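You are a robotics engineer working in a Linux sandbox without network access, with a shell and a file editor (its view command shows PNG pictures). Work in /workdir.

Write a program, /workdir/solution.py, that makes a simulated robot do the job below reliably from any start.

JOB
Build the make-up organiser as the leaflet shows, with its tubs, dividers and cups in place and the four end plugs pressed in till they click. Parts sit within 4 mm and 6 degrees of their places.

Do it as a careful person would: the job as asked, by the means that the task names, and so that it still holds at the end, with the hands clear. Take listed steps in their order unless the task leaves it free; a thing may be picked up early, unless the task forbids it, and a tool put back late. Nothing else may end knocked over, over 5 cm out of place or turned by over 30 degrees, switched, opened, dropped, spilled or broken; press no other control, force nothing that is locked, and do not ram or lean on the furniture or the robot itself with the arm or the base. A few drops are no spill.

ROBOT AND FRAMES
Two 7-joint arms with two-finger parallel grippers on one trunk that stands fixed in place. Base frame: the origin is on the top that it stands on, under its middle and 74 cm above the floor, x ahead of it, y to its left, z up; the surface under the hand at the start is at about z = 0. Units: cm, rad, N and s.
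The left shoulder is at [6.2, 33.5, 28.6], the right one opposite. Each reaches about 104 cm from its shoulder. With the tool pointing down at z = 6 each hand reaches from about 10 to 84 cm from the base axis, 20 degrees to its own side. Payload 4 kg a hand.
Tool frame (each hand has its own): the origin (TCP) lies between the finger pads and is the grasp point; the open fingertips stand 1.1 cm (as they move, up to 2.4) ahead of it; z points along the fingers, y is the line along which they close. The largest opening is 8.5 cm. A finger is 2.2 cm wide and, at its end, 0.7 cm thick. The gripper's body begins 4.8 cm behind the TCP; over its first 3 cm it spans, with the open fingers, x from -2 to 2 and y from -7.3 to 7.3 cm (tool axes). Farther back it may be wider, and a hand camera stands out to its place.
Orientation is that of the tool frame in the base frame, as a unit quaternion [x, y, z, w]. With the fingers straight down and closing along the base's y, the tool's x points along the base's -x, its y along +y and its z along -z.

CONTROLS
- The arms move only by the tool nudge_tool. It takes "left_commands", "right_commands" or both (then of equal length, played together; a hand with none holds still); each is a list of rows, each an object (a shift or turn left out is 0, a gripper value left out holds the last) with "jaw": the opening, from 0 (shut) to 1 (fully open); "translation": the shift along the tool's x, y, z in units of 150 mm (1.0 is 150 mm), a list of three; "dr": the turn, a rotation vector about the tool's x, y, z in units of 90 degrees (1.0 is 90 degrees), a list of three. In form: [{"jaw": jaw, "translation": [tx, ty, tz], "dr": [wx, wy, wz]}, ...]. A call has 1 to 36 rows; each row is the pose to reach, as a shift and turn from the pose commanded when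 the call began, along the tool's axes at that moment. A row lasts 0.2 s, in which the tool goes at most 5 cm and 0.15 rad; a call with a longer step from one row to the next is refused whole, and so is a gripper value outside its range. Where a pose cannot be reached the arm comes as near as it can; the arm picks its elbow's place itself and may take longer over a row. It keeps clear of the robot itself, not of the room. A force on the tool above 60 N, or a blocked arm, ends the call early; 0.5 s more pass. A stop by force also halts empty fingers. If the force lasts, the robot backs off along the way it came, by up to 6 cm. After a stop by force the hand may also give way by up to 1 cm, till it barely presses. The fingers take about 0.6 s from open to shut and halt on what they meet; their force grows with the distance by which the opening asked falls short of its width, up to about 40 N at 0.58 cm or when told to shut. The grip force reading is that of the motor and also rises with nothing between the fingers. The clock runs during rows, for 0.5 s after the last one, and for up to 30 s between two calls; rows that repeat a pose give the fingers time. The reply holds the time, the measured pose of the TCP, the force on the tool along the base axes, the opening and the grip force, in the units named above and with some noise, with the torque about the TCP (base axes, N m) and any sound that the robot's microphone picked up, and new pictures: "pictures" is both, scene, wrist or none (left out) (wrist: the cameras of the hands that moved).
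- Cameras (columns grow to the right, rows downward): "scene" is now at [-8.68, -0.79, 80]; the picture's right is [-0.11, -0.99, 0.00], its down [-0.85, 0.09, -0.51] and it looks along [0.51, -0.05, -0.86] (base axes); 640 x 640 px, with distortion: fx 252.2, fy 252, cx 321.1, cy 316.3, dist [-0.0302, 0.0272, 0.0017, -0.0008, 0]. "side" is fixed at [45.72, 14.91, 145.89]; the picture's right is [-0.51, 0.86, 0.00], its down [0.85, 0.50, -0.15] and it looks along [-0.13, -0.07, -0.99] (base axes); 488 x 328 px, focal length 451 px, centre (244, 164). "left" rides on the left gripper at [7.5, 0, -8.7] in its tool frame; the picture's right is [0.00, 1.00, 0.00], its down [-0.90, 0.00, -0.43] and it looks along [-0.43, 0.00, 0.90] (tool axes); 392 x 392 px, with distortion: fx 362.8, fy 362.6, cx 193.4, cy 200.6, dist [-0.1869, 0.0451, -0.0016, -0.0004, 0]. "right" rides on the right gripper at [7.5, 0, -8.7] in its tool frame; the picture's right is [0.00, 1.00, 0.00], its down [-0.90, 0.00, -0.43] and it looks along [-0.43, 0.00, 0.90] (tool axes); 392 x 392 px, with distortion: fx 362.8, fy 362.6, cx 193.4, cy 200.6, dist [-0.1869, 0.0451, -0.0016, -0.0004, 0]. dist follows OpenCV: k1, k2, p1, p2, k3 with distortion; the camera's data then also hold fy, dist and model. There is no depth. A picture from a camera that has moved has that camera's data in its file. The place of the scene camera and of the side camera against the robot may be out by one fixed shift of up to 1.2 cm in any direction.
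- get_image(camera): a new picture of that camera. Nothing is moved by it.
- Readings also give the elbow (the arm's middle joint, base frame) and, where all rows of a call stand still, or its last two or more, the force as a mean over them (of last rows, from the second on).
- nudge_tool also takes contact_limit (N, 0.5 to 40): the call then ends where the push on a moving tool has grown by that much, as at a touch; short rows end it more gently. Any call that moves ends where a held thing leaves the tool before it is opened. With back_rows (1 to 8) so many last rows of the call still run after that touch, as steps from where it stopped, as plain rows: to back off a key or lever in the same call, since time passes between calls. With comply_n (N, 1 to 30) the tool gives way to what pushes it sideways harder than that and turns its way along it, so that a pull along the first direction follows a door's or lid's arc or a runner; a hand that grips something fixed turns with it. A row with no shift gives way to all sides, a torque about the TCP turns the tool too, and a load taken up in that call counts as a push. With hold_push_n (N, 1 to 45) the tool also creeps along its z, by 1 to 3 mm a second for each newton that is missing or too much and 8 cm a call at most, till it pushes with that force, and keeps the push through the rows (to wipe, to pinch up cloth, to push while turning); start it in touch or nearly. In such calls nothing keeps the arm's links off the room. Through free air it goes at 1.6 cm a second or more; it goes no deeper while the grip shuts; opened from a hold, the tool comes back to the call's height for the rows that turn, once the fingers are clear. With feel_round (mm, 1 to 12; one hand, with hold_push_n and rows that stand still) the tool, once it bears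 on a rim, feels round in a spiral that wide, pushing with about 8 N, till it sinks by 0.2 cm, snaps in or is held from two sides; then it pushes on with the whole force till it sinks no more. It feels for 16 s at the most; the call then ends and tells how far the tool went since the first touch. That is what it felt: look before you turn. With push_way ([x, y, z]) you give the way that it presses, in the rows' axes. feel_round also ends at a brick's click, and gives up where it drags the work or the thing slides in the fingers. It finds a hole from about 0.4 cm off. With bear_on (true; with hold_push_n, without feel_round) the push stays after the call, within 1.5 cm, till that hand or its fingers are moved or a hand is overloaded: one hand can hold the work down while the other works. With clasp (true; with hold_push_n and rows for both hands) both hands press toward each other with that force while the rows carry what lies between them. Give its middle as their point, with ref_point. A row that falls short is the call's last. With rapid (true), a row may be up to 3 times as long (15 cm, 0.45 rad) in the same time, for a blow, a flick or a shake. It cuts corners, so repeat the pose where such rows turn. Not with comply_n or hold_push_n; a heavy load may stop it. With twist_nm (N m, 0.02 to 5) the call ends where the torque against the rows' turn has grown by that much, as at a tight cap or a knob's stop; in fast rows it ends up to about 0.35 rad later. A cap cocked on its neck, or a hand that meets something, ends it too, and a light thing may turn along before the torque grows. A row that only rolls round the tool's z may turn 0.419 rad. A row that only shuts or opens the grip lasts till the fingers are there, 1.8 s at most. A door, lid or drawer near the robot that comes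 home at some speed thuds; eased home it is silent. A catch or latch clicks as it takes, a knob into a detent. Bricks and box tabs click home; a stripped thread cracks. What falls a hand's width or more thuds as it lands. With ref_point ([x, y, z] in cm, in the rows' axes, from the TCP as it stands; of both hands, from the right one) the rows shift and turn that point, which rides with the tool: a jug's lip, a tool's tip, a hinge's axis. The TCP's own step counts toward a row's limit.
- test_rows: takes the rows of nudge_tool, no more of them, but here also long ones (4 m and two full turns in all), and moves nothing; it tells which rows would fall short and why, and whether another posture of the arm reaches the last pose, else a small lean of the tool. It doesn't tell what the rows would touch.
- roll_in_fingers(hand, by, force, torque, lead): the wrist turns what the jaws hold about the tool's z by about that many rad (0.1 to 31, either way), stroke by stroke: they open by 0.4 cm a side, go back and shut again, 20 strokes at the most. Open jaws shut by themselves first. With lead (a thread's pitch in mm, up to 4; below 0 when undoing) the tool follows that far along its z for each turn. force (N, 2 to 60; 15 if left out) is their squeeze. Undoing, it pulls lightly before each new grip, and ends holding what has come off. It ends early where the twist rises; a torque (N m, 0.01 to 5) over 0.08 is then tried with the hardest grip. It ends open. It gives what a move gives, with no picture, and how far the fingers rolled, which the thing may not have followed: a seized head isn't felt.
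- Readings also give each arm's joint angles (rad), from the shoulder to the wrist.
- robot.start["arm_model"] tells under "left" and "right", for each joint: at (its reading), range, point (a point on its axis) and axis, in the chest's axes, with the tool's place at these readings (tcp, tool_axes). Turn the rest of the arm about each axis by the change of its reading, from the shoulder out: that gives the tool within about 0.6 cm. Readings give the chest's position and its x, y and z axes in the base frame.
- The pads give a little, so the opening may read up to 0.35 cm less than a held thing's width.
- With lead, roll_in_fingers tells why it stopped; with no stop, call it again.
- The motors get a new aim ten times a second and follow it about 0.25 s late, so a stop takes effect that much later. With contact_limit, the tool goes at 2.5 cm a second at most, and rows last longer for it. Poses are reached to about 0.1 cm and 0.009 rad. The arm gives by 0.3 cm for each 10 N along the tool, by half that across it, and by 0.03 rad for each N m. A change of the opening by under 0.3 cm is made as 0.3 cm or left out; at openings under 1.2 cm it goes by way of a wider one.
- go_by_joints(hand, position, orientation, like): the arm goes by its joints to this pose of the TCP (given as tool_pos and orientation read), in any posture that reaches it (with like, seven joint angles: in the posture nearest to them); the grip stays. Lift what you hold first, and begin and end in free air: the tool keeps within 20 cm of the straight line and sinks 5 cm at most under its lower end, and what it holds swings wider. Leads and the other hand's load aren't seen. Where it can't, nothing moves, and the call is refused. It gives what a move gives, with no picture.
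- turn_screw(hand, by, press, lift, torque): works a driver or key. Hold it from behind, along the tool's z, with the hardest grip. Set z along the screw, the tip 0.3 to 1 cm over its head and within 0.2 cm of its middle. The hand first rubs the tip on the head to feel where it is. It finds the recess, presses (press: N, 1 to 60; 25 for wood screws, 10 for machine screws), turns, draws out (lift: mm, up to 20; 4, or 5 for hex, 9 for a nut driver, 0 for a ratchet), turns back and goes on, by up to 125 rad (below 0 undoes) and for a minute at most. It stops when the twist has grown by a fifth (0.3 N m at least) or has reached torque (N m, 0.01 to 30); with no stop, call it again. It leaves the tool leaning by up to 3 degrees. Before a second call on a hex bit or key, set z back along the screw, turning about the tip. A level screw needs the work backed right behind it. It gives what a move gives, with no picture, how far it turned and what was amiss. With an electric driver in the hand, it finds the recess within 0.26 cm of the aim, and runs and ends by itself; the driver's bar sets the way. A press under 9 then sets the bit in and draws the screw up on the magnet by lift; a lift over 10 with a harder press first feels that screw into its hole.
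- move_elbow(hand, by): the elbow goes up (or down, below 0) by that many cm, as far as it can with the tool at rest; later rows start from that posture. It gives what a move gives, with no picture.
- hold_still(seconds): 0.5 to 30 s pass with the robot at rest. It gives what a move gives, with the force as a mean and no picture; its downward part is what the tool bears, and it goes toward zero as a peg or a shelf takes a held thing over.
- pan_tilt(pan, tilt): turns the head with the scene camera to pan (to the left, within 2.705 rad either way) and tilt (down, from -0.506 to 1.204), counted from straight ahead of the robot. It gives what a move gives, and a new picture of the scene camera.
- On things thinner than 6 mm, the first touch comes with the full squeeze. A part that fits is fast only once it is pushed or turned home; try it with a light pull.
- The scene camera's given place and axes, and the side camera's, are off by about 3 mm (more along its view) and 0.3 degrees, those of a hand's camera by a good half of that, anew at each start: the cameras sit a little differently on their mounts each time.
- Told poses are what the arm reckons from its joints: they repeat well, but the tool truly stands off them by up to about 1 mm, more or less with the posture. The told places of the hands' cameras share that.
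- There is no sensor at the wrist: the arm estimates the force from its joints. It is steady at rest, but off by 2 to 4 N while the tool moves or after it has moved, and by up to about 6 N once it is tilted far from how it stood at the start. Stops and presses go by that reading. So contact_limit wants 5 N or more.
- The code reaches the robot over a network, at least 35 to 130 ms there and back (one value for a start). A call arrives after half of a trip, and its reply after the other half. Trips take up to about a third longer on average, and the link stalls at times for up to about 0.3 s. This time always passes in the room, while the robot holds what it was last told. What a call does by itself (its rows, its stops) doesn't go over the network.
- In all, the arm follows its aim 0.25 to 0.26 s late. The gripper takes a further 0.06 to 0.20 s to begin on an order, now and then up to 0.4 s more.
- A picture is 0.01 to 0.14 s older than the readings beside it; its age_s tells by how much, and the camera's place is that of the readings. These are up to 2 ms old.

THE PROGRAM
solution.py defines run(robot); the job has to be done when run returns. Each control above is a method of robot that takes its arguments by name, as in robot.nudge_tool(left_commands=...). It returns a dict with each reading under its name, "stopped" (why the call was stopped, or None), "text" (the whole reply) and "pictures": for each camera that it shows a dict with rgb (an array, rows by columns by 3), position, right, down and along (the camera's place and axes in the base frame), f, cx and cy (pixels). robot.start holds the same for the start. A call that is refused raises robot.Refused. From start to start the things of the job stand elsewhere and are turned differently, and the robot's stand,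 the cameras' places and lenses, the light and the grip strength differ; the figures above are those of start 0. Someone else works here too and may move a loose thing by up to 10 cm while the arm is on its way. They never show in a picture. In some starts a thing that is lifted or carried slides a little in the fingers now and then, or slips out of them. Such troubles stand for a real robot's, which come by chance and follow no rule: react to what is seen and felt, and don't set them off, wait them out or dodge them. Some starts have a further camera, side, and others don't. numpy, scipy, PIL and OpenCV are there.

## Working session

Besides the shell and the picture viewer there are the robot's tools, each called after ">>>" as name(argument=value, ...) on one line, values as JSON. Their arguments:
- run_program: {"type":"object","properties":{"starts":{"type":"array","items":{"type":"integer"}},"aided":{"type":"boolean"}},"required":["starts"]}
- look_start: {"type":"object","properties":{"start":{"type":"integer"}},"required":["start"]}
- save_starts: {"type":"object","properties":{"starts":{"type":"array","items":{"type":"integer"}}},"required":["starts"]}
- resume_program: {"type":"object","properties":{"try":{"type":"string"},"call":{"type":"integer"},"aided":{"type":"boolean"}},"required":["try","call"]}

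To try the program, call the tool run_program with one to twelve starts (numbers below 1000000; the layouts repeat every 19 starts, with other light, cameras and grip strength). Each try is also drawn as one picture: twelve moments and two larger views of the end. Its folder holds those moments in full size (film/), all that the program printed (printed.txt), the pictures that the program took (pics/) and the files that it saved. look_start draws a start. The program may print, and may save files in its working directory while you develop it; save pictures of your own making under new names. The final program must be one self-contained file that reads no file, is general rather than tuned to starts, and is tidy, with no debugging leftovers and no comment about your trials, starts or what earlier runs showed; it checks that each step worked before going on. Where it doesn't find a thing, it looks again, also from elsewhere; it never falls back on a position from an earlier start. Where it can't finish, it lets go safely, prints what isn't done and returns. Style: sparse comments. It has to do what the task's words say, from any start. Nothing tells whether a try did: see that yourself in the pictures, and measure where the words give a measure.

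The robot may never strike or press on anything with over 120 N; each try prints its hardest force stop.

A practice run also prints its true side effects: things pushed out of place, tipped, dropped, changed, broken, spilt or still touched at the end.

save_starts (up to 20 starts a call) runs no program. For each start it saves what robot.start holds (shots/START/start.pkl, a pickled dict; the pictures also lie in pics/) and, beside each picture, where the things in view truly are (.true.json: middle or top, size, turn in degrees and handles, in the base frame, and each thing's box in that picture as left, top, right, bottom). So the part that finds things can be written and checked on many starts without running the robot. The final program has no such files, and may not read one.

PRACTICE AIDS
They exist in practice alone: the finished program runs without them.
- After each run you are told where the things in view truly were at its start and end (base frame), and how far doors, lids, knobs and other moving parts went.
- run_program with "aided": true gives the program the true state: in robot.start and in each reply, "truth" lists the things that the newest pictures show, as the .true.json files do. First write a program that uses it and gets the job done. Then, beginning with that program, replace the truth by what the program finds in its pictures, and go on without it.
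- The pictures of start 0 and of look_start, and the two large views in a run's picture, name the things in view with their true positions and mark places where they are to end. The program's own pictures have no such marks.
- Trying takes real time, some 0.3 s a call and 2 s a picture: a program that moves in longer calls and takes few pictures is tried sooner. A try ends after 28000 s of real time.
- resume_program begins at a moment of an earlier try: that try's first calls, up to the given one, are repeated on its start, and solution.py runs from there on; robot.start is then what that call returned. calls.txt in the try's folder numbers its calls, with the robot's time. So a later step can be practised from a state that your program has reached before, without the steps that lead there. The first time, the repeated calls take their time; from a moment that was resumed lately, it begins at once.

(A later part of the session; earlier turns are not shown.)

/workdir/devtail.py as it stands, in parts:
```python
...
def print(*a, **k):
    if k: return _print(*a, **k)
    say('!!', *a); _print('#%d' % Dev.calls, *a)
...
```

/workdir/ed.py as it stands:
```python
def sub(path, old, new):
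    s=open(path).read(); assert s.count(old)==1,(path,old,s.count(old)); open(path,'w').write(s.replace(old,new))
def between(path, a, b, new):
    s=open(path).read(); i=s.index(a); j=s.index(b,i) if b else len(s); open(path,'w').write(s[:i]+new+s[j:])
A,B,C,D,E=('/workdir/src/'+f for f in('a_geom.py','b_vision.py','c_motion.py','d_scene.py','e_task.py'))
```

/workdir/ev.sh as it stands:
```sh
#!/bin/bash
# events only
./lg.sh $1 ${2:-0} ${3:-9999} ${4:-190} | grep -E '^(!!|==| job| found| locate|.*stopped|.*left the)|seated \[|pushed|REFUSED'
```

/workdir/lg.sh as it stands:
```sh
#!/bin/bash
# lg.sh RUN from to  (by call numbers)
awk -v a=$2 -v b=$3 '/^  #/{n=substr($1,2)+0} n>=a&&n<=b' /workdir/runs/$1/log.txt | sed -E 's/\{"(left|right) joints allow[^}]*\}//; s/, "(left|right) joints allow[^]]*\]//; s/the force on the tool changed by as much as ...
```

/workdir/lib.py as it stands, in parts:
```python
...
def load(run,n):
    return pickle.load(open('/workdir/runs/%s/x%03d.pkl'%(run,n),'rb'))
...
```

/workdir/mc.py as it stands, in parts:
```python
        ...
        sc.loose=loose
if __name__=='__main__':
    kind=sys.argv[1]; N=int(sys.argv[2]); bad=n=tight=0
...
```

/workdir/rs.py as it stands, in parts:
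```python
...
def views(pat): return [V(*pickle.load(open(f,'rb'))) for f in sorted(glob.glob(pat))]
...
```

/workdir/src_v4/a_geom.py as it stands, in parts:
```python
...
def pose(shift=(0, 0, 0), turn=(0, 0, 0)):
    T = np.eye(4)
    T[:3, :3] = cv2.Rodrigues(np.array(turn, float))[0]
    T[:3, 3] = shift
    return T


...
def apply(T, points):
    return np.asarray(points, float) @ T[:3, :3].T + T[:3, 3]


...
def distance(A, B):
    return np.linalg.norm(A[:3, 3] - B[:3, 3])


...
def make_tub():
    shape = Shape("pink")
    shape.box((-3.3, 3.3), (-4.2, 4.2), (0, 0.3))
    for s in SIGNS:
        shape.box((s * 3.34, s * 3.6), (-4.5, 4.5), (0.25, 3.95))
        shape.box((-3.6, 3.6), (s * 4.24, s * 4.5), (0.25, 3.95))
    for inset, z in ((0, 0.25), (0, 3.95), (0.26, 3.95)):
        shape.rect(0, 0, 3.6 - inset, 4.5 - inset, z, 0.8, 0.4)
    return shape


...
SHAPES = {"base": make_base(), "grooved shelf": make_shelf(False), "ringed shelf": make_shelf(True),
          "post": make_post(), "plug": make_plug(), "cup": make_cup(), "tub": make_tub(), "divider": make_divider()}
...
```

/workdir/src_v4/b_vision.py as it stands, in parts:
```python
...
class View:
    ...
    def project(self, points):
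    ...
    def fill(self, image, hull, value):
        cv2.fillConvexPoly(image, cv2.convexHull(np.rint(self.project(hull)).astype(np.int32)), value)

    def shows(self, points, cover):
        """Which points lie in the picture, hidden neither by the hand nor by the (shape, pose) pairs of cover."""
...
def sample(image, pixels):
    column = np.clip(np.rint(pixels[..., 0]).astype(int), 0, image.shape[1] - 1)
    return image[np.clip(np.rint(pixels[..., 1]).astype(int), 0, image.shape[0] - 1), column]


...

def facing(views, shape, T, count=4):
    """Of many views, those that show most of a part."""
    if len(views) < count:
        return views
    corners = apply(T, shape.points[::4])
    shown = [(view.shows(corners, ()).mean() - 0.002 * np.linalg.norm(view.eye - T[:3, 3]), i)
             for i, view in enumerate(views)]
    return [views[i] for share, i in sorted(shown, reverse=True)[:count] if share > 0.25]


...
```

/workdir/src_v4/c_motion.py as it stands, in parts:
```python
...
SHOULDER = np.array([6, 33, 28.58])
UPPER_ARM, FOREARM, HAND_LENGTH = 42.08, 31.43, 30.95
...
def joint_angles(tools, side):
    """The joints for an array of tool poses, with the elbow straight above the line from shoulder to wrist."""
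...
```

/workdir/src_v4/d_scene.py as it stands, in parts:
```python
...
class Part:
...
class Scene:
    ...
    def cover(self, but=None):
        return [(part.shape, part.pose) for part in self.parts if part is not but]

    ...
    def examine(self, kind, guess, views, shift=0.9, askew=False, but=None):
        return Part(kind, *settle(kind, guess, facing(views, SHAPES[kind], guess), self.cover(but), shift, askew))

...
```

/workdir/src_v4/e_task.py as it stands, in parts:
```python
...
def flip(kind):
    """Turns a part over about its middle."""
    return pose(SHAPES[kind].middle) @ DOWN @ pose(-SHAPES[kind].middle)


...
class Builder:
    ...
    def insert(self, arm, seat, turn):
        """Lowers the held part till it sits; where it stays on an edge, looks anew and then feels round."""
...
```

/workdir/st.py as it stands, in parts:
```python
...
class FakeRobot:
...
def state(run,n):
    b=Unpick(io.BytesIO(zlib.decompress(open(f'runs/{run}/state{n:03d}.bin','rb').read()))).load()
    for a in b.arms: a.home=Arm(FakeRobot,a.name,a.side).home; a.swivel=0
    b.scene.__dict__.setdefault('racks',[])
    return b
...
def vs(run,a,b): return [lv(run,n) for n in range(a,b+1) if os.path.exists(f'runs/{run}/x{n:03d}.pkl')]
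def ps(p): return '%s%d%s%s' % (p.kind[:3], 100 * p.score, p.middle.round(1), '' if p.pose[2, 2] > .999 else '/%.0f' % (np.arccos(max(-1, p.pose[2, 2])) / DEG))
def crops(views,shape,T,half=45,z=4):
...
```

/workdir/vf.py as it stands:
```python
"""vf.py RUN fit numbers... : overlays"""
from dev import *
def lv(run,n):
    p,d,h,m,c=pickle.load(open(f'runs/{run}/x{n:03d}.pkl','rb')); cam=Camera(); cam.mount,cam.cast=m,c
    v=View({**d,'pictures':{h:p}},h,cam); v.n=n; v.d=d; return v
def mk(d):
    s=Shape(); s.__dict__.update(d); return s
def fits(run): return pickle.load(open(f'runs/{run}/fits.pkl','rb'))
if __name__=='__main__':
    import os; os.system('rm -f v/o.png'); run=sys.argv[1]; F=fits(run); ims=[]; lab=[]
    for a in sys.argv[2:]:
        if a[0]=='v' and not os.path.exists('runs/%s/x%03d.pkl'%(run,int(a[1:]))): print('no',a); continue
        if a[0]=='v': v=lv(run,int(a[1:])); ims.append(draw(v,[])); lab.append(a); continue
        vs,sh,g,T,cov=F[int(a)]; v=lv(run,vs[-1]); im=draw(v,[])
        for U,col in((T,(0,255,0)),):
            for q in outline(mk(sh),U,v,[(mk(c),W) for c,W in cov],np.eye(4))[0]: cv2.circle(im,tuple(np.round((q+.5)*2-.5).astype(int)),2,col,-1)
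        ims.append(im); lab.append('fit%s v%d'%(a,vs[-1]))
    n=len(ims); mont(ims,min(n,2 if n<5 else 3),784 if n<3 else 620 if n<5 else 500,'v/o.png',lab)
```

```bash
cd /workdir && cat > near.py <<'EOF'
"""near.py RUN from to x y z [n]: crops of the views that show a point"""
from st import *
def near(run,a,b,p,n=4,size=330,span=11):
    V=[v for v in vs(run,a,b) if v.shows(np.array([p],float),())[0]]
    V=sorted(V,key=lambda v:np.linalg.norm(v.project(np.array(p,float))-(196,130))/12+np.linalg.norm(v.eye-p))
    out=[]; eyes=[]
    for v in V:
        if len(out)==n or any(np.linalg.norm(v.eye-e)<6 for e in eyes): continue
        eyes.append(v.eye); c=v.project(np.array(p,float)); half=span*v.data['f']/np.linalg.norm(v.eye-p); z=size/2/half
        im=cv2.warpAffine(v.rgb[...,::-1],np.array([[z,0,z*(half-c[0])],[0,z,z*(half-c[1])]],float),(size,size),flags=cv2.INTER_CUBIC)
        im=(255*(im.clip(0,255)/255)**.75).astype(np.uint8).copy(); cv2.putText(im,str(v.n),(3,15),0,.5,(0,255,0),1); out.append(im)
    return np.hstack(out+[np.zeros((size,size,3),np.uint8)]*(n-len(out)))
if __name__=='__main__':
    a=sys.argv; cv2.imwrite('v/o.png',near(a[1],int(a[2]),int(a[3]),np.array(a[4:7],float),span=float(a[7]) if a[7:] else 11))
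EOF
python - <<'EOF'
from near import *
cv2.imwrite('v/o.png',np.vstack([near('019_start21',150,241,np.array((29.9,10.9,10.3)),span=15),near('019_start23',52,160,np.array((26.1,27.6,6.9))),near('019_start27',166,250,np.array((28.9,4,6.7)),span=16),near('019_start26',134,200,np.array((31.9,33.2,1.1)),span=9)]))
EOF
./ev.sh 019_start22 160 235 | cut -c1-170;  ./ev.sh 019_start21 150 175 | cut -c1-170
```

```text
 locate [.2 .02 .01] [24.5 -23.1 .55] .78
 locate [.01 .02 .01] [24.51 -23.08 .56] .72
!! CHAOS dropped divider at [28.38 -7.89 18.49]
!! Trouble: the part slipped out of the fingers.
== recover after call 166
 found v168-180 on None: div72[28. -8.9 .2]/90 DOUBT MISSING []
== divider after call 180
 job left div64[26. 26.7 2.6] tilt 15 in part 15 open 1.7 pick
 locate [-.02 -.13 -.01] [26. 26.56 .52] .8
 locate [-. -.01 -. ] [26. 26.55 .51] .75
 pushed [.09 . .03]
 seated [.05 .04 .09] .85
== divider after call 192
 job left div72[28. -8.9 .2]/90 tilt 15 in part 94 open 6.2 pull_out
 locate [.28 .18 . ] [29.3 -10.58 .19] .71
 locate [-.16 -.15 .85] [29.14 -10.73 1.04] .61
!! Trouble: the fingers missed the divider.
== recover after call 198
 found v200-212 on None: div74[29.6 -11.6 .2]/90 DOUBT MISSING []
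== divider after call 212
 job left div74[29.6 -11.6 .2]/90 tilt 15 in part 98 open 7.4 pull_out
 locate [-.17 .67 -1.38] [29.57 -13.05 -1.18] .55
 locate [-.12 -. -. ] [29.45 -13.06 -1.19] .45
!! Trouble: the fingers met something at the divider.
== recover after call 217
 found v219-232 on None: DOUBT MISSING []
== divider after call 232
!! Trouble: no divider can be taken up.
== recover after call 232
!! CHAOS dropped grooved shelf at [33.12 4.17 16.01]
!! Trouble: the part slipped out of the fingers.
== recover after call 150
 found v152-164 on None: DOUBT MISSING ['grooved shelf']
 found v167-172 on base: gro67[29.9 11. 10.2]/4 DOUBT MISSING []
== grooved shelf after call 172
!! Trouble: the organiser isn't where it was.
== recover after call 173
```

View /workdir/v/o.png

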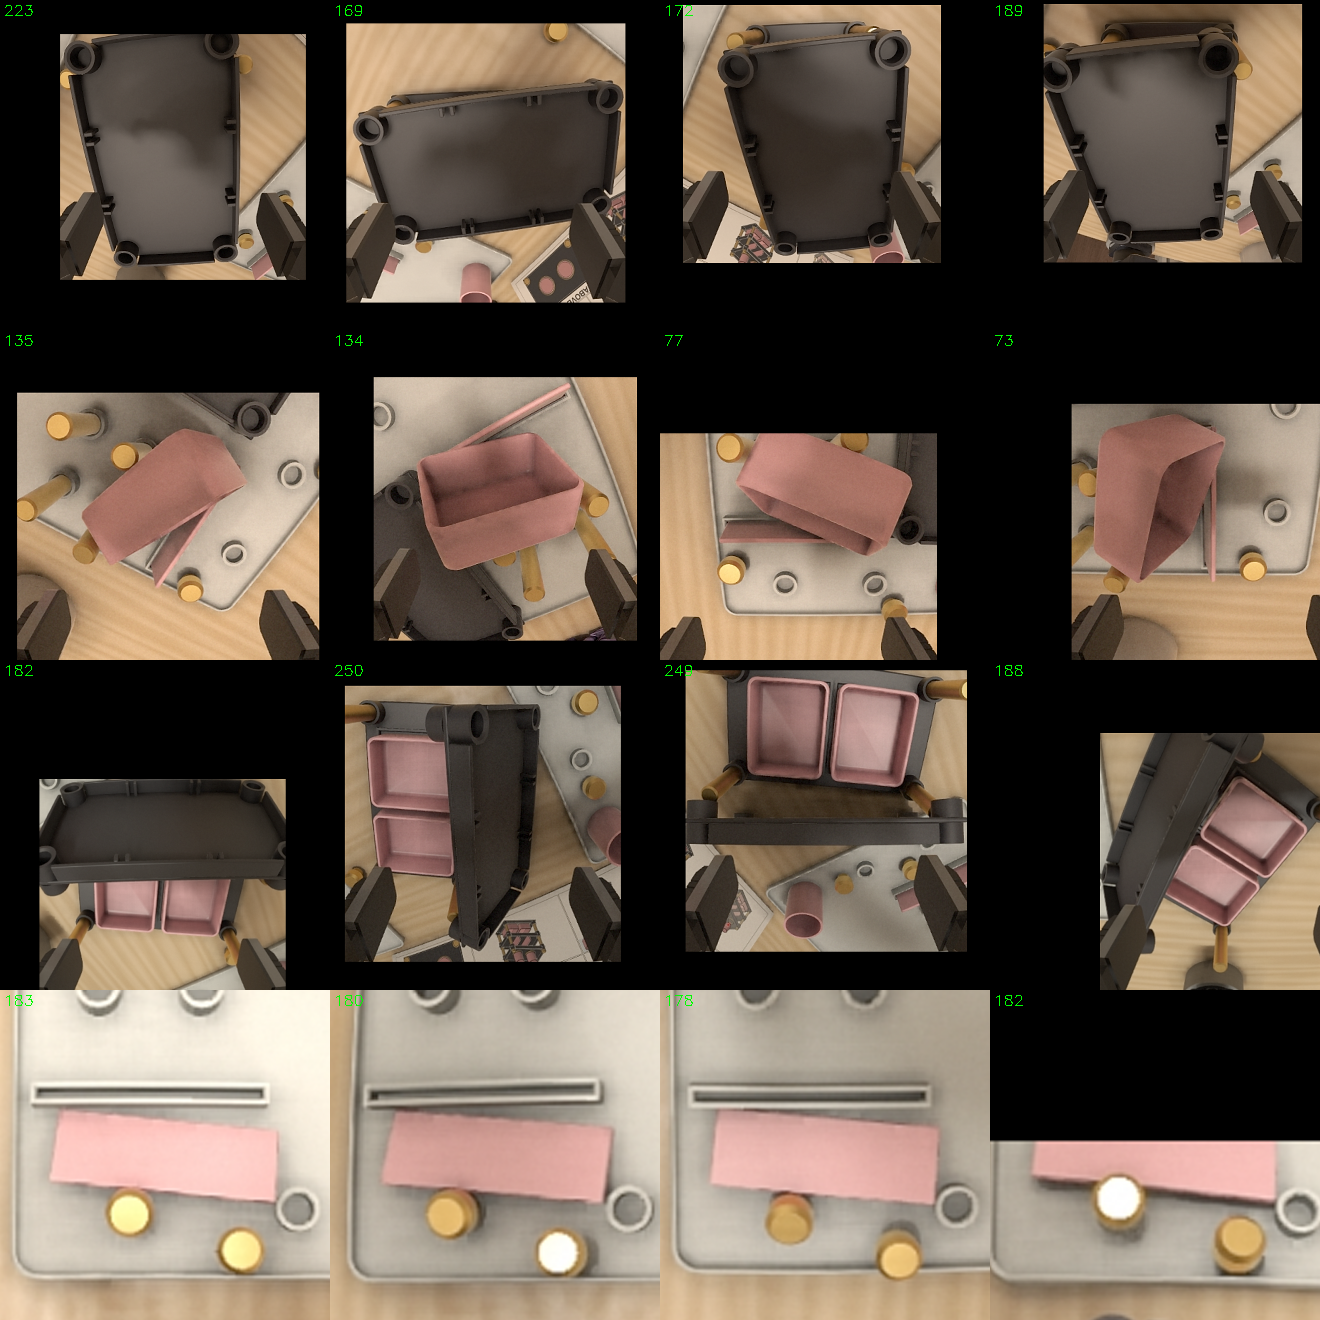

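```bash
cd /workdir && ./lg.sh 019_start20 326 352 190 | grep -v '^ fit'; echo; ./lg.sh 019_start27 52 80 150 | grep -v '^ fit'
```

```text
 #326 1200/1449s l n13 at [17.61 29.6 6.08] F [1. . 1.] gap 4.20 q3 -.3 
 locate [-.13 -.01 -.01] [16.92 29.66 2.45] .63
 #327 1203/1450s l n8 {lim8} at [17.51 29.58 3.65] F [. . 2.] gap 4.20 q3 -.3 
 #328 1204/1452s l n3 at [17.52 29.58 3.65] F [1. . 2.] gap 2.44 q3 -.3 
 #329 1206/1453s l n4 at [17.55 29.58 5.79] F [. . 1.] gap 2.44 q3 -.4 
 #330 1213/1461s l n30 at [22.81 -.44 4.9 ] F [1. -. 1.] gap 2.44 q3 -.6 
 grip [.59 .12 .08 .11 .01] [-.06 .06 .04]
 #331 1215/1463s l n11 {lim5} at [22.79 -.57 3.63] F [. . 2.] gap 2.44 q3 -.6 {"row 11: touch"}
 #332 1217/1464s l n3 at [22.79 -.57 3.63] F [. . 2.] gap 3.72 q3 -.6 
 #333 1218/1465s l n3 at [22.79 -.49 6.28] F [. -. -.] gap 3.72 q3 -.6 
 #334 1222/1468s l n16 at [20.74 2.79 13.8 ] F [-. . 1.] gap 8.53 q3 -.7 
 #335 1226/1472s l n19 at [44.79 43. 32.04] F [. -1. .] gap 8.53 q3 -.2 
 #336 1233/1477s l n30 at [29.47 8.18 22.86] F [-. -1. 1.] gap 8.53 q3 -1.0 
 #337 1236/1479s l n14 at [25. -1.43 15.3 ] F [-. -1. .] gap 8.53 q3 -1.0 
 #338 1243/1484s l n30 at [40.54 33.38 28.8 ] F [1. -1. -.] gap 8.53 q3 -.4 
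 #339 1246/1486s l n12 at [45.03 42.99 31.94] F [1. -2. -.] gap 8.53 q3 -.2 
 #340 1251/1490s l n22 at [20.74 -2.89 13.88] F [. -. 2.] gap 8.53 q3 -.3 
 found v334-340 on None: plu85[22.5 -.1 1.2]/180 DOUBT MISSING []
== plug after call 340
 job right plu85[22.5 -.1 1.2]/180 tilt 45 in part -135 open 3.8 pick
 #341 1266/1510s l n20 at [45.02 42.96 31.96] F [1. -1. .] gap 8.53 q3 .1 
 #342 1272/1516s r n29 at [22.23 4.37 13.44] F [1. -1. 3.] gap 8.53 q3 -.5 
 locate [-.07 -. -.02] [22.38 -.14 2.48] .8
 #343 1275/1518s r n9 at [22.33 1.29 5.99] F [2. -3. 2.] gap 3.76 q3 -.4 
 locate [.04 -.01 .03] [22.41 -.15 2.51] .76
 #344 1278/1521s r n10 {lim8} at [22.39 1.27 2.66] F [2. -2. 3.] gap 3.76 q3 -.4 
 #345 1280/1522s r n3 at [22.39 1.27 2.65] F [2. -2. 3.] gap 2.48 q3 -.4 
 #346 1281/1524s r n4 at [22.38 1.24 4.83] F [3. -2. 4.] gap 2.48 q3 -.4 
 #347 1286/1530s r n31 at [50.38 -18.31 6.54] F [-2. -2. -5.] gap 2.48 q3 -.9 {'row 24: the arm was blocked (upper arm on something outside); the commanded pose is now the measured one'}
!! Trouble: the right arm was held up: row 24: the arm was blocked (upper arm on something outside); the commanded pose is now the measured one.
== recover after call 347
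 #348 1288/1533s r n9 at [50.72 -18.13 6.83] F [-1. -2. .] gap 2.48 q3 -.9 {'row 3: the arm was blocked (upper arm on something outside); the commanded pose is now the measured one'}
 #349 1291/1537s r n14 at [50.71 -18.25 37.1 ] F [-1. 1. 1.] gap 2.48 q3 -1.1 
 #350 1296/1542s go_by r n0 at [41.98 -33.01 36.97] F [. -. -.] gap 2.48 q3 -.0 
 #351 1298/1544s r n6 at [45.07 -42.96 31.97] F [. 1. 1.] gap 2.48 q3 .1 
!! Trouble: the right arm was held up: row 3: the arm was blocked (upper arm on something outside); the commanded pose is now the measured one.
== recover after call 351
 #352 1303/1550s r n31 at [51.08 -28.09 6.88] F [1. 7. 4.] gap 2.48 q3 -.7 {'row 19: the arm was blocked (upper arm on something outside); the commanded pose is now the measured one'}

 #52 274/484s r n3 at [30.63 -6.77 5.13] F [3. -2. 1.] gap 1.60 q3 -.5 
 #53 276/484s r n4 at [30.52 -6.73 8.37] F [2. -1. -2.] gap 1.60 q3 -.5 
 #54 278/487s r n8 at [28.89 -3.27 13.72] F [3. -. -1.] gap 8.47 q3 -.5 
 seated [-.02 .03 .04] .83
== tub after call 54
 #55 283/491s r n18 at [45.11 -42.95 32. ] F [1. -1. .] gap 8.47 q3 -.1 
 #56 288/495s l n23 at [33.05 -8.99 16.92] F [-1. . .] gap 8.53 q3 -.2 
 job left tub79[20.9 38.9 2.5] tilt 25 in part 25 open 1.6 pick
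 #57 295/500s l n28 at [20.88 41.25 13.5 ] F [-1. . .] gap 8.53 q3 .6 
 locate [.06 -.19 .03] [20.96 38.66 .53] .84
 #58 298/502s l n8 at [25.29 39.37 8.33] F [-1. 2. 1.] gap 1.60 q3 .4 
 locate [. .01 .01] [20.97 38.67 .54] .81
 #59 300/507s l n10 {lim8} at [25.38 39.43 4.9 ] F [-. 2. 2.] gap 1.60 q3 .4 
 #60 302/512s l n3 at [25.38 39.43 4.89] F [-1. 2. 2.] gap .27 q3 .4 
 #61 304/516s l n4 at [25.37 39.38 7.04] F [-1. 1. .] gap .27 q3 .4 
 #62 312/525s l n36 at [19.18 -4.49 6.76] F [-. -. 1.] gap .27 q3 -.2 
 #63 313/527s l n2 at [19.1 -4.44 6.92] F [-1. -1. -1.] gap .27 q3 -.2 
 grip [.47 .37 .36 .15 .1 ] [-.11 .02 .02]
 #64 316/530s l n24 {lim10} at [19.29 -4.65 6.12] F [-1. 1. 1.] gap .27 q3 -.2 {"row 10: touch"}
 #65 317/532s l n5 {'hold_push_n': 10} at [19.26 -4.68 6.1 ] F [-2. 3. 10.] gap .27 q3 -.2 
 pushed [.08 -.16 .97]
 #66 318/533s l n2 at [19.3 -4.72 7.09] F [-1. -1. -3.] gap .27 q3 -.2 
 #67 320/535s l n4 at [19.18 -4.46 6.85] F [-1. 1. -1.] gap .27 q3 -.2 
 grip [.45 .33 .37 .17 .16] [-.01 . -.02]
 #68 323/538s l n24 {lim10} at [19.27 -4.68 6.11] F [-1. . .] gap .27 q3 -.2 {"row 11: touch"}
 #69 324/540s l n5 {'hold_push_n': 10} at [19.24 -4.71 6.08] F [-1. 2. 9.] gap .31 q3 -.2 
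 pushed [.05 -.21 .93]
 #70 325/542s l n2 at [19.23 -4.69 7.05] F [-1. . -2.] gap .27 q3 -.2 
 #71 327/544s l n4 at [19.27 -4.48 6.87] F [-1. -1. -.] gap .27 q3 -.2 
 grip [.41 .32 .36 .18 .15] [.02 -. .01]
 #72 330/547s l n24 {lim10} at [19.24 -4.68 6.08] F [-. . .] gap .27 q3 -.2 {"row 11: touch"}
 #73 331/549s l n5 {'hold_push_n': 10} at [19.2 -4.7 6.05] F [-1. 2. 9.] gap .31 q3 -.2 
 pushed [.03 -.2 .9 ]
 #74 332/550s l n2 at [19.22 -4.75 7.01] F [-. . -2.] gap .27 q3 -.2 
 #75 334/552s l n4 at [19.18 -4.42 6.94] F [-1. -1. -1.] gap .27 q3 -.2 
 grip [.45 .29 .36 .15 .09] [-.03 .02 -. ]
 #76 337/555s l n24 {lim10} at [19.25 -4.68 6.04] F [-1. . .] gap .27 q3 -.2 {"row 11: touch"}
 #77 338/557s l n5 {'hold_push_n': 10} at [19.23 -4.7 6.03] F [-2. 2. 9.] gap .27 q3 -.2 
 pushed [.02 -.19 .88]
 #78 339/558s l n2 at [19.22 -4.64 6.99] F [. -1. -3.] gap .27 q3 -.2 
!! Trouble: the tub doesn't go into its place.
== recover after call 78
 #79 347/566s l n36 at [25.39 39.47 6.02] F [-2. 2. 1.] gap .27 q3 .4 
 #80 348/567s l n1 at [25.3 39.52 6.09] F [-2. 2. .] gap .27 q3 .4 
 grip [.35 .53 .62 .45 .17] [.01 .06 -.65]
```

View /workdir/runs/019_start20/film/11_1385s.png

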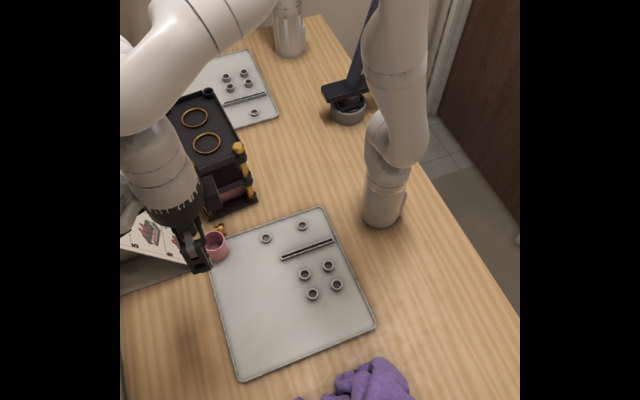

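```bash
cd /workdir && cat > /tmp/q.py <<'EOF'
import sys; sys.path.insert(0,'/workdir')
from st import *
def elbow(q,side):
    az=-q[0]; return SHOULDER*(1,side,1)+UPPER_ARM*np.array([np.sin(q[1])*np.cos(az),np.sin(q[1])*np.sin(az),np.cos(q[1])])
st=FakeRobot.start
print(elbow(st['right_joint angles'],-1),st['right_elbow'],elbow(st['left_joint angles'],1),st['left_elbow'])
for s in (19,20,21,22,23,24,25,26,27,28,29,36):
    E=pickle.load(open(f'runs/019_start{s}/errs.pkl','rb'))
    R=[(e[0],np.array(e[7]),e[4]) for e in E if e[1]=='right']
    y=np.array([SHOULDER[1]*-1+UPPER_ARM*np.sin(q[1])*np.sin(q[0]) for _,q,_ in R]); y2=np.array([elbow(q,-1)[1] for _,q,_ in R])
    print(s,y.min().round(1),R[y.argmin()][0],y2.min().round(1),R[y2.argmin()][0])
    if s==20:
        for n,q,T in R:
            if 345<n<356: print(n,q,elbow(q,-1),apply(T,(0,0,-HAND_LENGTH)),joint_angles([T],-1)[0])
EOF
python /tmp/q.py; ./lg.sh 019_start27 63 63; python vf.py 019_start27 $(./lg.sh 019_start27 63 63 | grep -o 'fit[0-9]* check' | tr -dc '0-9') v80
```

```text
[ 22.14 -45.04  65.53] [23.08, -21.4, 65.2] [24.49 23.47 65.16] [24.6, 24.09, 65.3]
19 -49.6 2 -60.0 356
20 -52.0 352 -67.0 345
346 [ 1.09  1.1  -0.42  1.32  0.49  1.61 -0.04] [ 23.47 -66.25  47.55] [21.49 23.11 26.71] [1.3  1.05 0.   1.33 0.22 1.52 0.21]
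347 [-0.58  0.96 -0.86  1.84  0.18  0.56  1.42] [ 34.86 -14.05  52.64] [ 50.61 -35.14  32.51] [-0.05  0.75  0.    1.86 -0.87  0.79  2.34]
348 [-0.58  0.96 -0.87  1.83  0.18  0.56  1.44] [ 34.82 -14.    52.64] [ 50.71 -35.08  32.73] [-0.05  0.74  0.    1.85 -0.88  0.79  2.35]
349 [-0.71  0.56 -1.13  1.38 -0.05  1.31  1.3 ] [ 22.94 -18.47  64.25] [ 50.72 -35.27  62.95] [-0.05  0.33  0.    1.41 -0.59  1.46  1.74]
351 [-0.21  0.23  0.05  1.55 -0.02  1.36  0.28] [ 15.33 -30.96  69.56] [ 45.07 -43.15  62.92] [-0.25  0.23  0.    1.55 -0.01  1.36  0.26]
352 [-0.7   0.78 -0.7   2.06 -0.05  0.25  1.3 ] [ 28.57 -13.99  58.58] [ 43.18 -41.12  33.82] [-0.21  0.64  0.    2.08 -1.14  0.54  2.29]
353 [-0.92  0.28 -0.92  1.57 -0.24  1.15  1.16] [ 13.04 -23.69  69.01] [ 43.07 -41.07  63.95] [-0.21  0.17  0.    1.6  -0.51  1.24  1.39]
355 [-0.17  0.23  0.1   1.56 -0.02  1.36  0.28] [ 15.25 -31.4   69.6 ] [ 44.95 -42.87  63.05] [-0.25  0.23  0.    1.55  0.01  1.36  0.25]
21 -41.2 43 -60.1 68
22 -44.5 75 -58.9 80
23 -47.4 2 -58.8 106
24 -39.5 49 -62.4 328
25 -43.0 34 -57.3 105
26 -40.8 36 -58.2 76
27 -54.9 39 -58.1 154
28 -40.7 330 -61.0 317
29 -59.0 449 -66.6 292
36 -47.3 393 -62.8 67
 #63 313/527s l n2 at [19.1 -4.44 6.92] F [-1. -1. -1.] gap .27 q3 -.2 
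 fit6 check_grip v[63] d [-.08 .04 . ] r [-.1 -.6 .1] s .47 at [20.91 -.43 2.58]
 grip [.47 .37 .36 .15 .1 ] [-.11 .02 .02]
 fit7 measure_stack v[63] d [.01 -.04 . ] r [-. . .1] s .79 at [24.35 -2.87 . ]
```

View /workdir/v/o.png

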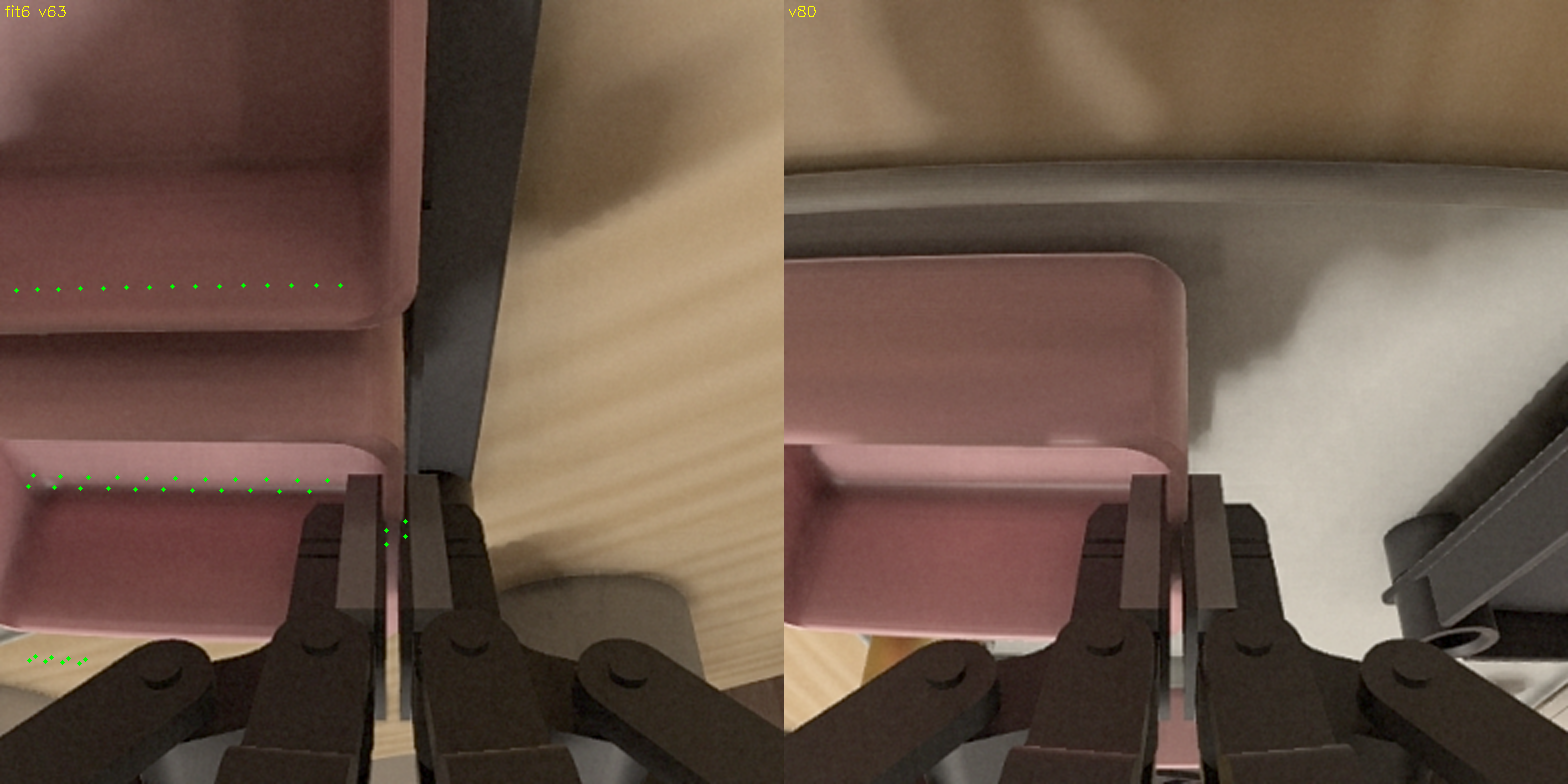

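```bash
cd /workdir && ./lg.sh 019_start22 192 198 150 | grep -v '^ fit'; ./ev.sh 019_start36 203 258 | cut -c1-150; echo; ./ev.sh 019_start25 380 440 | cut -c1-150; echo; ./ev.sh 019_start29 386 665 | cut -c1-150
python - <<'EOF'
from near import *
cv2.imwrite('v/o.png',np.vstack([near('019_start22',193,216,np.array((28,-9,.2)),span=9)]))
EOF
```

```text
 #192 712/939s l n8 at [37.76 7.37 24.48] F [-1. . -2.] gap 8.48 q3 .3 
 seated [.05 .04 .09] .85
== divider after call 192
 job left div72[28. -8.9 .2]/90 tilt 15 in part 94 open 6.2 pull_out
 #193 720/946s l n30 at [29.91 -4.98 16.76] F [-. . -.] gap 8.48 q3 -.3 
 #194 724/949s l n18 at [26.51 -10.3 12.91] F [. . -1.] gap 8.48 q3 -.5 
 locate [.28 .18 . ] [29.3 -10.58 .19] .71
 #195 727/952s l n12 at [28.53 -8.44 3.59] F [-. -1. .] gap 6.28 q3 -.4 
 locate [-.16 -.15 .85] [29.14 -10.73 1.04] .61
 #196 729/954s l n4 {lim8} at [28.35 -8.38 3.05] F [-. -1. -1.] gap 6.28 q3 -.4 
 #197 731/957s l n3 at [28.36 -8.33 3.1 ] F [-1. -1. 2.] gap .00 q3 -.4 
 #198 733/959s l n3 at [28.39 -8.37 3.05] F [-1. -1. -1.] gap 6.24 q3 -.4 
!! Trouble: the fingers missed the divider.
== recover after call 198
!! CHAOS dropped divider at [27.23 29.19 10.28]
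!! Trouble: the part slipped out of the fingers.
== recover after call 203
 found v205-217 on None: div52[25.3 32. 2. ]/103 DOUBT MISSING []
== divider after call 217
 job left div52[25.3 32. 2. ]/103 tilt 25 in part -102 open 5.5 pull_out
 locate [.24 -.18 -.02] [25.6 29.74 2.51] .54
 locate [.18 -.05 -.01] [25.78 29.69 2.49] .43
!! Trouble: the fingers missed the divider.
== recover after call 224
 found v226-239 on None: div69[25.4 32.2 2.6] DOUBT MISSING []
== divider after call 239
 job left div69[25.4 32.2 2.6] tilt 25 in part 25 open 1.7 pick
 locate [.07 .05 .01] [25.46 32.24 .49] .86
 locate [. -.01 . ] [25.46 32.23 .5 ] .77
 pushed [.02 -.04 .03]
 seated [-.01 -.09 .08] .87
== post after call 251
 job left pos66[27.5 45.1 4.8] tilt 15 in part 15 open 2.9 pick
 locate [.01 .06 -. ] [27.5 45.11 .53] .7
 locate [-.01 -.01 -. ] [27.49 45.1 .52] .7
!! CHAOS dropped post at [44.08 15.16 20.71]
!! Trouble: the part slipped out of the fingers.
== recover after call 258

!! CHAOS dropped cup at [34.55 7.02 32.6 ]
!! Trouble: the part slipped out of the fingers.
== recover after call 380
 found v382-395 on None: DOUBT MISSING ['cup']
 found v397-404 on ringed shelf: cup51[39.1 11.5 22.7]/101 DOUBT MISSING []
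== cup after call 404
 job left cup51[39.1 11.5 22.7]/101 tilt -43 in part 60 open 6.3 pick
 locate [-.08 .01 . ] [41.9 12.03 23.32] .63
 locate [.01 -. -.01] [41.91 12.03 23.3 ] .61
!! Trouble: the cup sits askew in the fingers.
== recover after call 413
 found v420-432 on None: DOUBT MISSING []
== cup after call 432
 job right cup51[35.5 -24.5 3. ]/90 tilt -21 in part 75 open 6.3 pick
 locate [-.02 -.02 -.01] [33.43 -26.69 2.99] .61
 locate [-. -.02 -.03] [33.43 -26.71 2.95] .59

 #386 1423/1676s l n5 at [40.23 -9.01 3.94] F [1. 1. -2.] gap .00 q3 -.0 {'row 5: the held thing left the tool; the commanded pose is now the measured
!! Trouble: the part slipped out of the fingers.
== recover after call 386
 found v388-400 on None: DOUBT plu55[43. -8.9 1.3]/90 plu45[43. -8.9 1.2] plu44[43.3 -9. 1.2]/180 plu42[43.2 -8.9 1.2]/68 MISSING ['plug']
 found v401-406 on None: plu58[43.1 -8.8 1.2]/90 DOUBT MISSING []
== plug after call 406
 job right plu58[43.1 -8.8 1.2]/90 tilt 0 in part 90 open 3.8 pick
 locate [.01 -.01 -. ] [41.87 -8.41 1.23] .57
 locate [.03 -.02 .02] [41.9 -8.43 1.25] .67
 found v420-423 on None: plu60[34.3 -7.3 1.2]/90 DOUBT MISSING []
== plug after call 423
 job right plu60[34.3 -7.3 1.2]/90 tilt -30 in part 60 open 3.8 pick
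 locate [-.04 -.02 -. ] [33. -7.26 1.22] .56
 locate [.07 -.02 .01] [33.07 -7.28 1.23] .6
 pushed [-.01 .05 .55]
 seated [-.03 -.04 .59] .7
== plug after call 443
 job right plu69[33.6 -15.9 1.7]/180 tilt 45 in part -135 open 3.8 pick
 locate [.11 -.66 -.05] [33.67 -16.56 2.95] .55
 locate [.04 .01 .04] [33.71 -16.55 2.99] .63
!! Trouble: the fingers met something at the plug.
== recover after call 447
 found v451-464 on None: DOUBT MISSING []
== plug after call 464
 job right plu69[33.8 -16.1 1.8]/161 tilt -18 in part 145 open 3.8 pick
 locate [-.17 .16 -. ] [33.54 -16.39 2.99] .78
 locate [-.01 .05 .03] [33.53 -16.34 3.02] .77
 found v477-480 on None: plu73[18.5 -8.8 1.2]/68 DOUBT MISSING []
== plug after call 480
 job left plu73[18.5 -8.8 1.2]/68 tilt -8 in part 60 open 3.8 pick
 locate [-.03 -.03 -.01] [19.65 -8.82 .7 ] .68
 locate [-. -.03 .01] [19.65 -8.85 .71] .69
 pushed [.03 -.08 .54]
 seated [-.01 .06 .64] .74
== cup after call 500
 job right cup70[39. -20.4 3.5] tilt 15 in part 15 open 6.3 pick
 locate [. -.03 .01] [39.01 -20.46 .51] .81
 locate [.02 -. .04] [39.03 -20.46 .55] .78
!! CHAOS dropped cup at [39.29 -12.85 18.19]
!! Trouble: the part slipped out of the fingers.
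== recover after call 508
 found v510-522 on None: cup63[40.8 -25.5 3. ]/90 DOUBT MISSING []
== cup after call 522
 job left cup75[40. 19.7 3.5] tilt 15 in part 15 open 6.3 pick
 locate [.12 -.04 .02] [40.13 19.62 .52] .75
 locate [.01 -.01 .01] [40.14 19.61 .53] .75
 pushed [.14 -.09 1.3 ]
 pushed [. -.07 .01]
 seated [-.05 -.05 .11] .86
== cup after call 544
 job right cup63[40.8 -25.5 3. ]/90 tilt -21 in part 75 open 6.3 pick
 locate [.09 .04 .01] [38.8 -27.51 2.97] .58
 locate [.03 -.02 -.02] [38.83 -27.53 2.95] .55
 pushed [.02 .05 .45]
 pushed [-.03 .01 .43]
 pushed [.15 .01 .44]
 pushed [.01 .06 .45]
 pushed [.24 .07 .45]
 pushed [-.02 .09 .44]
 pushed [.18 .14 .45]
!! Trouble: the cup doesn't go into its place.
== recover after call 572
 found v579-591 on None: DOUBT MISSING []
== cup after call 591
 job right cup63[37.2 -37.6 3. ]/90 tilt 47 in part -45 open 6.3 pick
 locate [-.05 -.04 -.03] [34.97 -39.73 2.97] .59
 locate [-.01 .02 .02] [34.96 -39.71 2.99] .52
 pushed [.09 .02 -.06]
 seated [.15 -.01 .28] .49
 seated [.12 -.02 .27] .45
!! Trouble: the cup doesn't sit in its place.
== recover after call 613
 found v615-627 on None: DOUBT MISSING ['cup']
 found v630-633 on ringed shelf: cup86[31.7 7. 21.5]/180 DOUBT MISSING []
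== cup after call 633
 job left cup86[31.7 7. 21.5]/180 tilt 60 in part -120 open 6.3 pick
 locate [-.01 -.03 -. ] [31.7 6.99 24.54] .84
 locate [.01 .01 -.01] [31.71 7.01 24.53] .83
 found v645-648 on None: cup68[39.3 -25.6 3. ]/90 DOUBT MISSING []
== cup after call 648
 job right cup68[39.3 -25.6 3. ]/90 tilt -33 in part 60 open 6.3 pick
 locate [-.03 .01 -. ] [41.39 -23.48 2.95] .62
 locate [. -.02 -.02] [41.39 -23.5 2.93] .66
 pushed [.03 .07 .06]
 seated [.03 -.05 .04] .9
== recover after call 664
!! The organiser is built.
!! calls 665 real 2992 s
```

View /workdir/v/o.png

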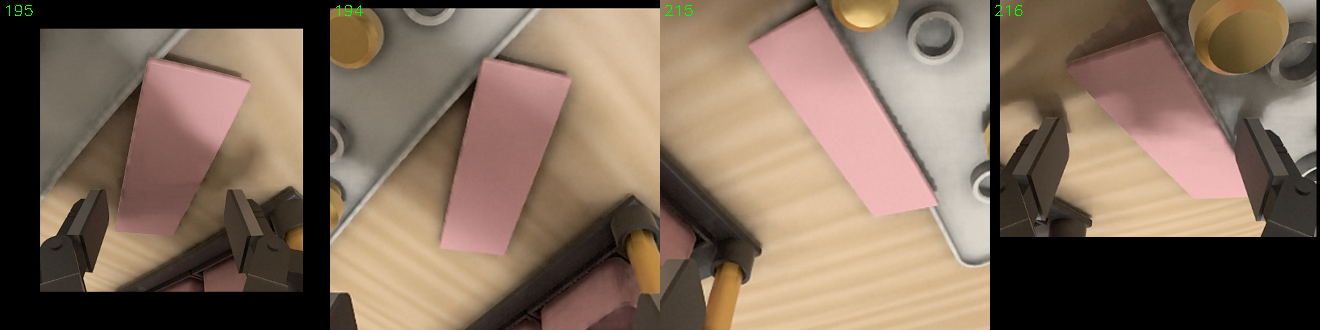

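```bash
cd /workdir && cat > /tmp/e4.py <<'EOF'
import sys; sys.path.insert(0,'/workdir')
from ed import *
sub(B,'''def facing(views, shape, T, count=4):''','''def colour_votes(views, name, cover, points):
    """Per point, the views that show the colour there less those that don't; known parts are left out of the vote."""
    votes = 0
    for view in views:
        behind, alike = view.clear.copy(), view.clear.copy()
        for shape, T in cover:
            for hull in shape.hulls:
                view.fill(alike if shape.paint == name else behind, apply(T, hull), 0)
        paint = view.paint(name)
        votes = votes + sample(cv2.erode(alike, np.ones((5, 5))) * (paint - behind * (1 - paint)), view.project(points))
    return votes


def tumbled(kind, views, low, high, cover, count):
    """Rough poses within the box, turned any way, at which the part fits into its colour in all the views."""
    shape, dice, pitch = SHAPES[kind], np.random.default_rng(0), 0.4
    grid = np.stack(np.meshgrid(*[np.arange(a, b, pitch) for a, b in zip(low, high)], indexing="ij"), -1)
    votes = np.pad(colour_votes(views, shape.paint, cover, grid), 1, constant_values=-1)
    edges = shape.edges(shape.middle + (99, 0, 0))[0] - shape.middle
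    edges = 0.92 * edges[dice.permutation(len(edges))[:90]]

    def merit(middles, turns):
        cells = np.rint((middles[:, None] + edges @ turns.as_matrix().transpose(0, 2, 1) - low) / pitch).astype(int) + 1
        return votes[tuple(np.moveaxis(np.clip(cells, 0, np.array(votes.shape) - 1), 2, 0))].mean(1)

    likely = grid[votes[1:-1, 1:-1, 1:-1] > max(1, 0.6 * votes.max())]
    if not len(likely):
        return
    middles, turns = dice.choice(likely, 30000), Rotation.from_quat(dice.normal(size=(30000, 4)))
    best = np.argsort(-merit(middles, turns))[:60]
    for stride in np.geomspace(1, 0.1, 20):
        tries = np.repeat(best, 40)
        noise = stride * dice.normal(size=(len(tries), 6)) * (np.arange(len(tries)) % 40 > 0)[:, None]
        middles, turns = middles[tries] + 0.8 * noise[:, :3], Rotation.from_rotvec(0.2 * noise[:, 3:]) * turns[tries]
        best = merit(middles, turns).reshape(-1, 40).argmax(1) + 40 * np.arange(len(best))
    found = []
    for i in best[np.argsort(-merit(middles[best], turns[best]))]:
        T = pose(middles[i], turns[i].as_rotvec()) @ pose(-shape.middle)
        if len(found) < count and all(distance(T, other) > 1.5 for other in found):
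            found.append(T)
            yield T


def facing(views, shape, T, count=4):''')
sub(A,'''    for inset, z in ((0, 0.25), (0, 3.95), (0.26, 3.95)):''','''    for inset, z in ((0, 0.25), (0, 3.95), (0.26, 3.95)):''')
EOF
python /tmp/e4.py; cat > t7.py <<'EOF'
from st import *
CASES={'23':('019_start23',52,53,68,'tub',(28,26.5)),'27':('019_start27',166,167,181,'grooved shelf',(28.6,3.6)),'36':('019_start36',203,204,217,'divider',(27,29)),
'25':('019_start25',380,381,395,'cup',(34.5,7)),'22':('019_start22',166,167,180,'divider',(28,-8)),'21':('019_start21',150,151,164,'grooved shelf',(33,4)),'26':('019_start26',134,135,149,'divider',(32,27)),
'29':('019_start29',508,509,522,'cup',(39,-13)),'29p':('019_start29',250,251,265,'post',(24.6,21.4)),'36p':('019_start36',258,259,273,'post',(44,15))}
if __name__=='__main__':
  rows=[]
  for c in sys.argv[1:]:
    run,n,a,z,kind,xy=CASES[c]; b=state(run,n); sc=b.scene; V=vs(run,a,z); t=time.time()
    G=list(tumbled(kind,V,np.array((xy[0]-22,xy[1]-22,0)),np.array((xy[0]+22,xy[1]+22,28)),sc.cover(),3)); t1=time.time()-t
    out=[]
    for T in G:
        for F in (pose(),flip(kind)):
            p=sc.examine(kind,T@F,V,0.9,True); out.append((p.score,ps(Part(kind,T@F,0)),ps(p),p))
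    print(c,len(V),'%.1f %.1f'%(t1,time.time()-t-t1)); [print('   ',*o[1:3]) for o in out]
    if out:
        p=max(out,key=lambda o:o[0])[3]; sz=np.ptp(p.shape.corners,axis=0).max(); half=int(sz*5+15)
        im=crops(facing(V,p.shape,p.pose),p.shape,p.pose,half,max(1,round(150/half)))[...,::-1]; im=cv2.resize(im,None,fx=260/len(im),fy=260/len(im),interpolation=cv2.INTER_AREA)
        rows.append(np.pad(im,((0,0),(0,1040-im.shape[1]),(0,0))))
  cv2.imwrite('v/o.png',np.vstack(rows))
EOF
python t7.py 23 27 36 25 21
```

```text
23 12 1.5 1.7
    tub0[25.5 26.7  4.6]/111 tub26[25.2 27.   5. ]/112
    tub0[25.5 26.7  4.6]/69 tub33[26.  26.9  5.6]/63
    tub0[25.2 28.   4.7]/100 tub24[24.9 28.4  5.6]/88
    tub0[25.2 28.   4.7]/80 tub19[25.  28.3  4.7]/79
    tub0[26.3 26.8  6.2]/110 tub43[26.  27.1  6.2]/110
    tub0[26.3 26.8  6.2]/70 tub34[26.1 27.1  6.4]/70
27 12 1.3 4.8
    gro0[29.1  4.7  6.2]/78 gro29[30.   5.5  7.6]/79
    gro0[29.1  4.7  6.2]/102 gro24[28.7  3.8  6.2]/104
    gro0[29.4  5.6  6.1]/99 gro24[29.8  5.6  6.5]/106
    gro0[29.4  5.6  6.1]/81 gro25[29.9  5.8  6.7]/82
    gro0[30.5  3.6 10.3]/106 gro23[31.2  3.6 10.2]/106
    gro0[30.5  3.6 10.3]/74 gro21[31.6  3.2 11.5]/76
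36 12 1.3 1.4
    div0[25.7 31.4  2. ]/28 div48[25.5 32.2  2.2]/30
    div0[25.7 31.4  2. ]/152 div47[25.5 32.2  2.1]/150
    div0[25.6 31.2  1.8]/144 div67[25.3 31.3  2.1]/133
    div0[25.6 31.2  1.8]/36 div66[25.2 31.4  1.9]/48
    div0[25.4 31.3  3.5]/158 div45[25.2 32.5  3. ]/163
    div0[25.4 31.3  3.5]/22 div33[25.4 32.3  3.5]/20
25 12 1.3 2.6
    cup0[39.8 12.3 16.5]/18 cup24[38.9 13.3 15.5]/23
    cup0[39.8 12.3 16.5]/162 cup15[39.7 12.1 17.3]/172
    cup0[38.8 12.3 16.3]/105 cup39[39.  12.2 16.4]/98
    cup0[38.8 12.3 16.3]/75 cup10[38.8 12.3 16.1]/72
    cup0[39.5 12.1 19.9]/150 cup29[38.8 11.9 21.1]/139
    cup0[39.5 12.1 19.9]/30 cup12[39.1 12.8 19.1]/30
21 12 1.4 4.6
    gro0[28.  14.2  8.2]/74 gro14[27.  15.3  8.2]/73
    gro0[28.  14.2  8.2]/106 gro7[26.8 15.5  9.2]/99
    gro0[27.1 15.6  7. ]/106 gro13[26.  16.5  5.9]/97
    gro0[27.1 15.6  7. ]/74 gro11[27.3 15.8  6.1]/83
    gro0[27.2 14.8  9.1]/110 gro7[27.9 15.8  9.7]/105
    gro0[27.2 14.8  9.1]/70 gro12[26.7 14.   9.9]/70
```

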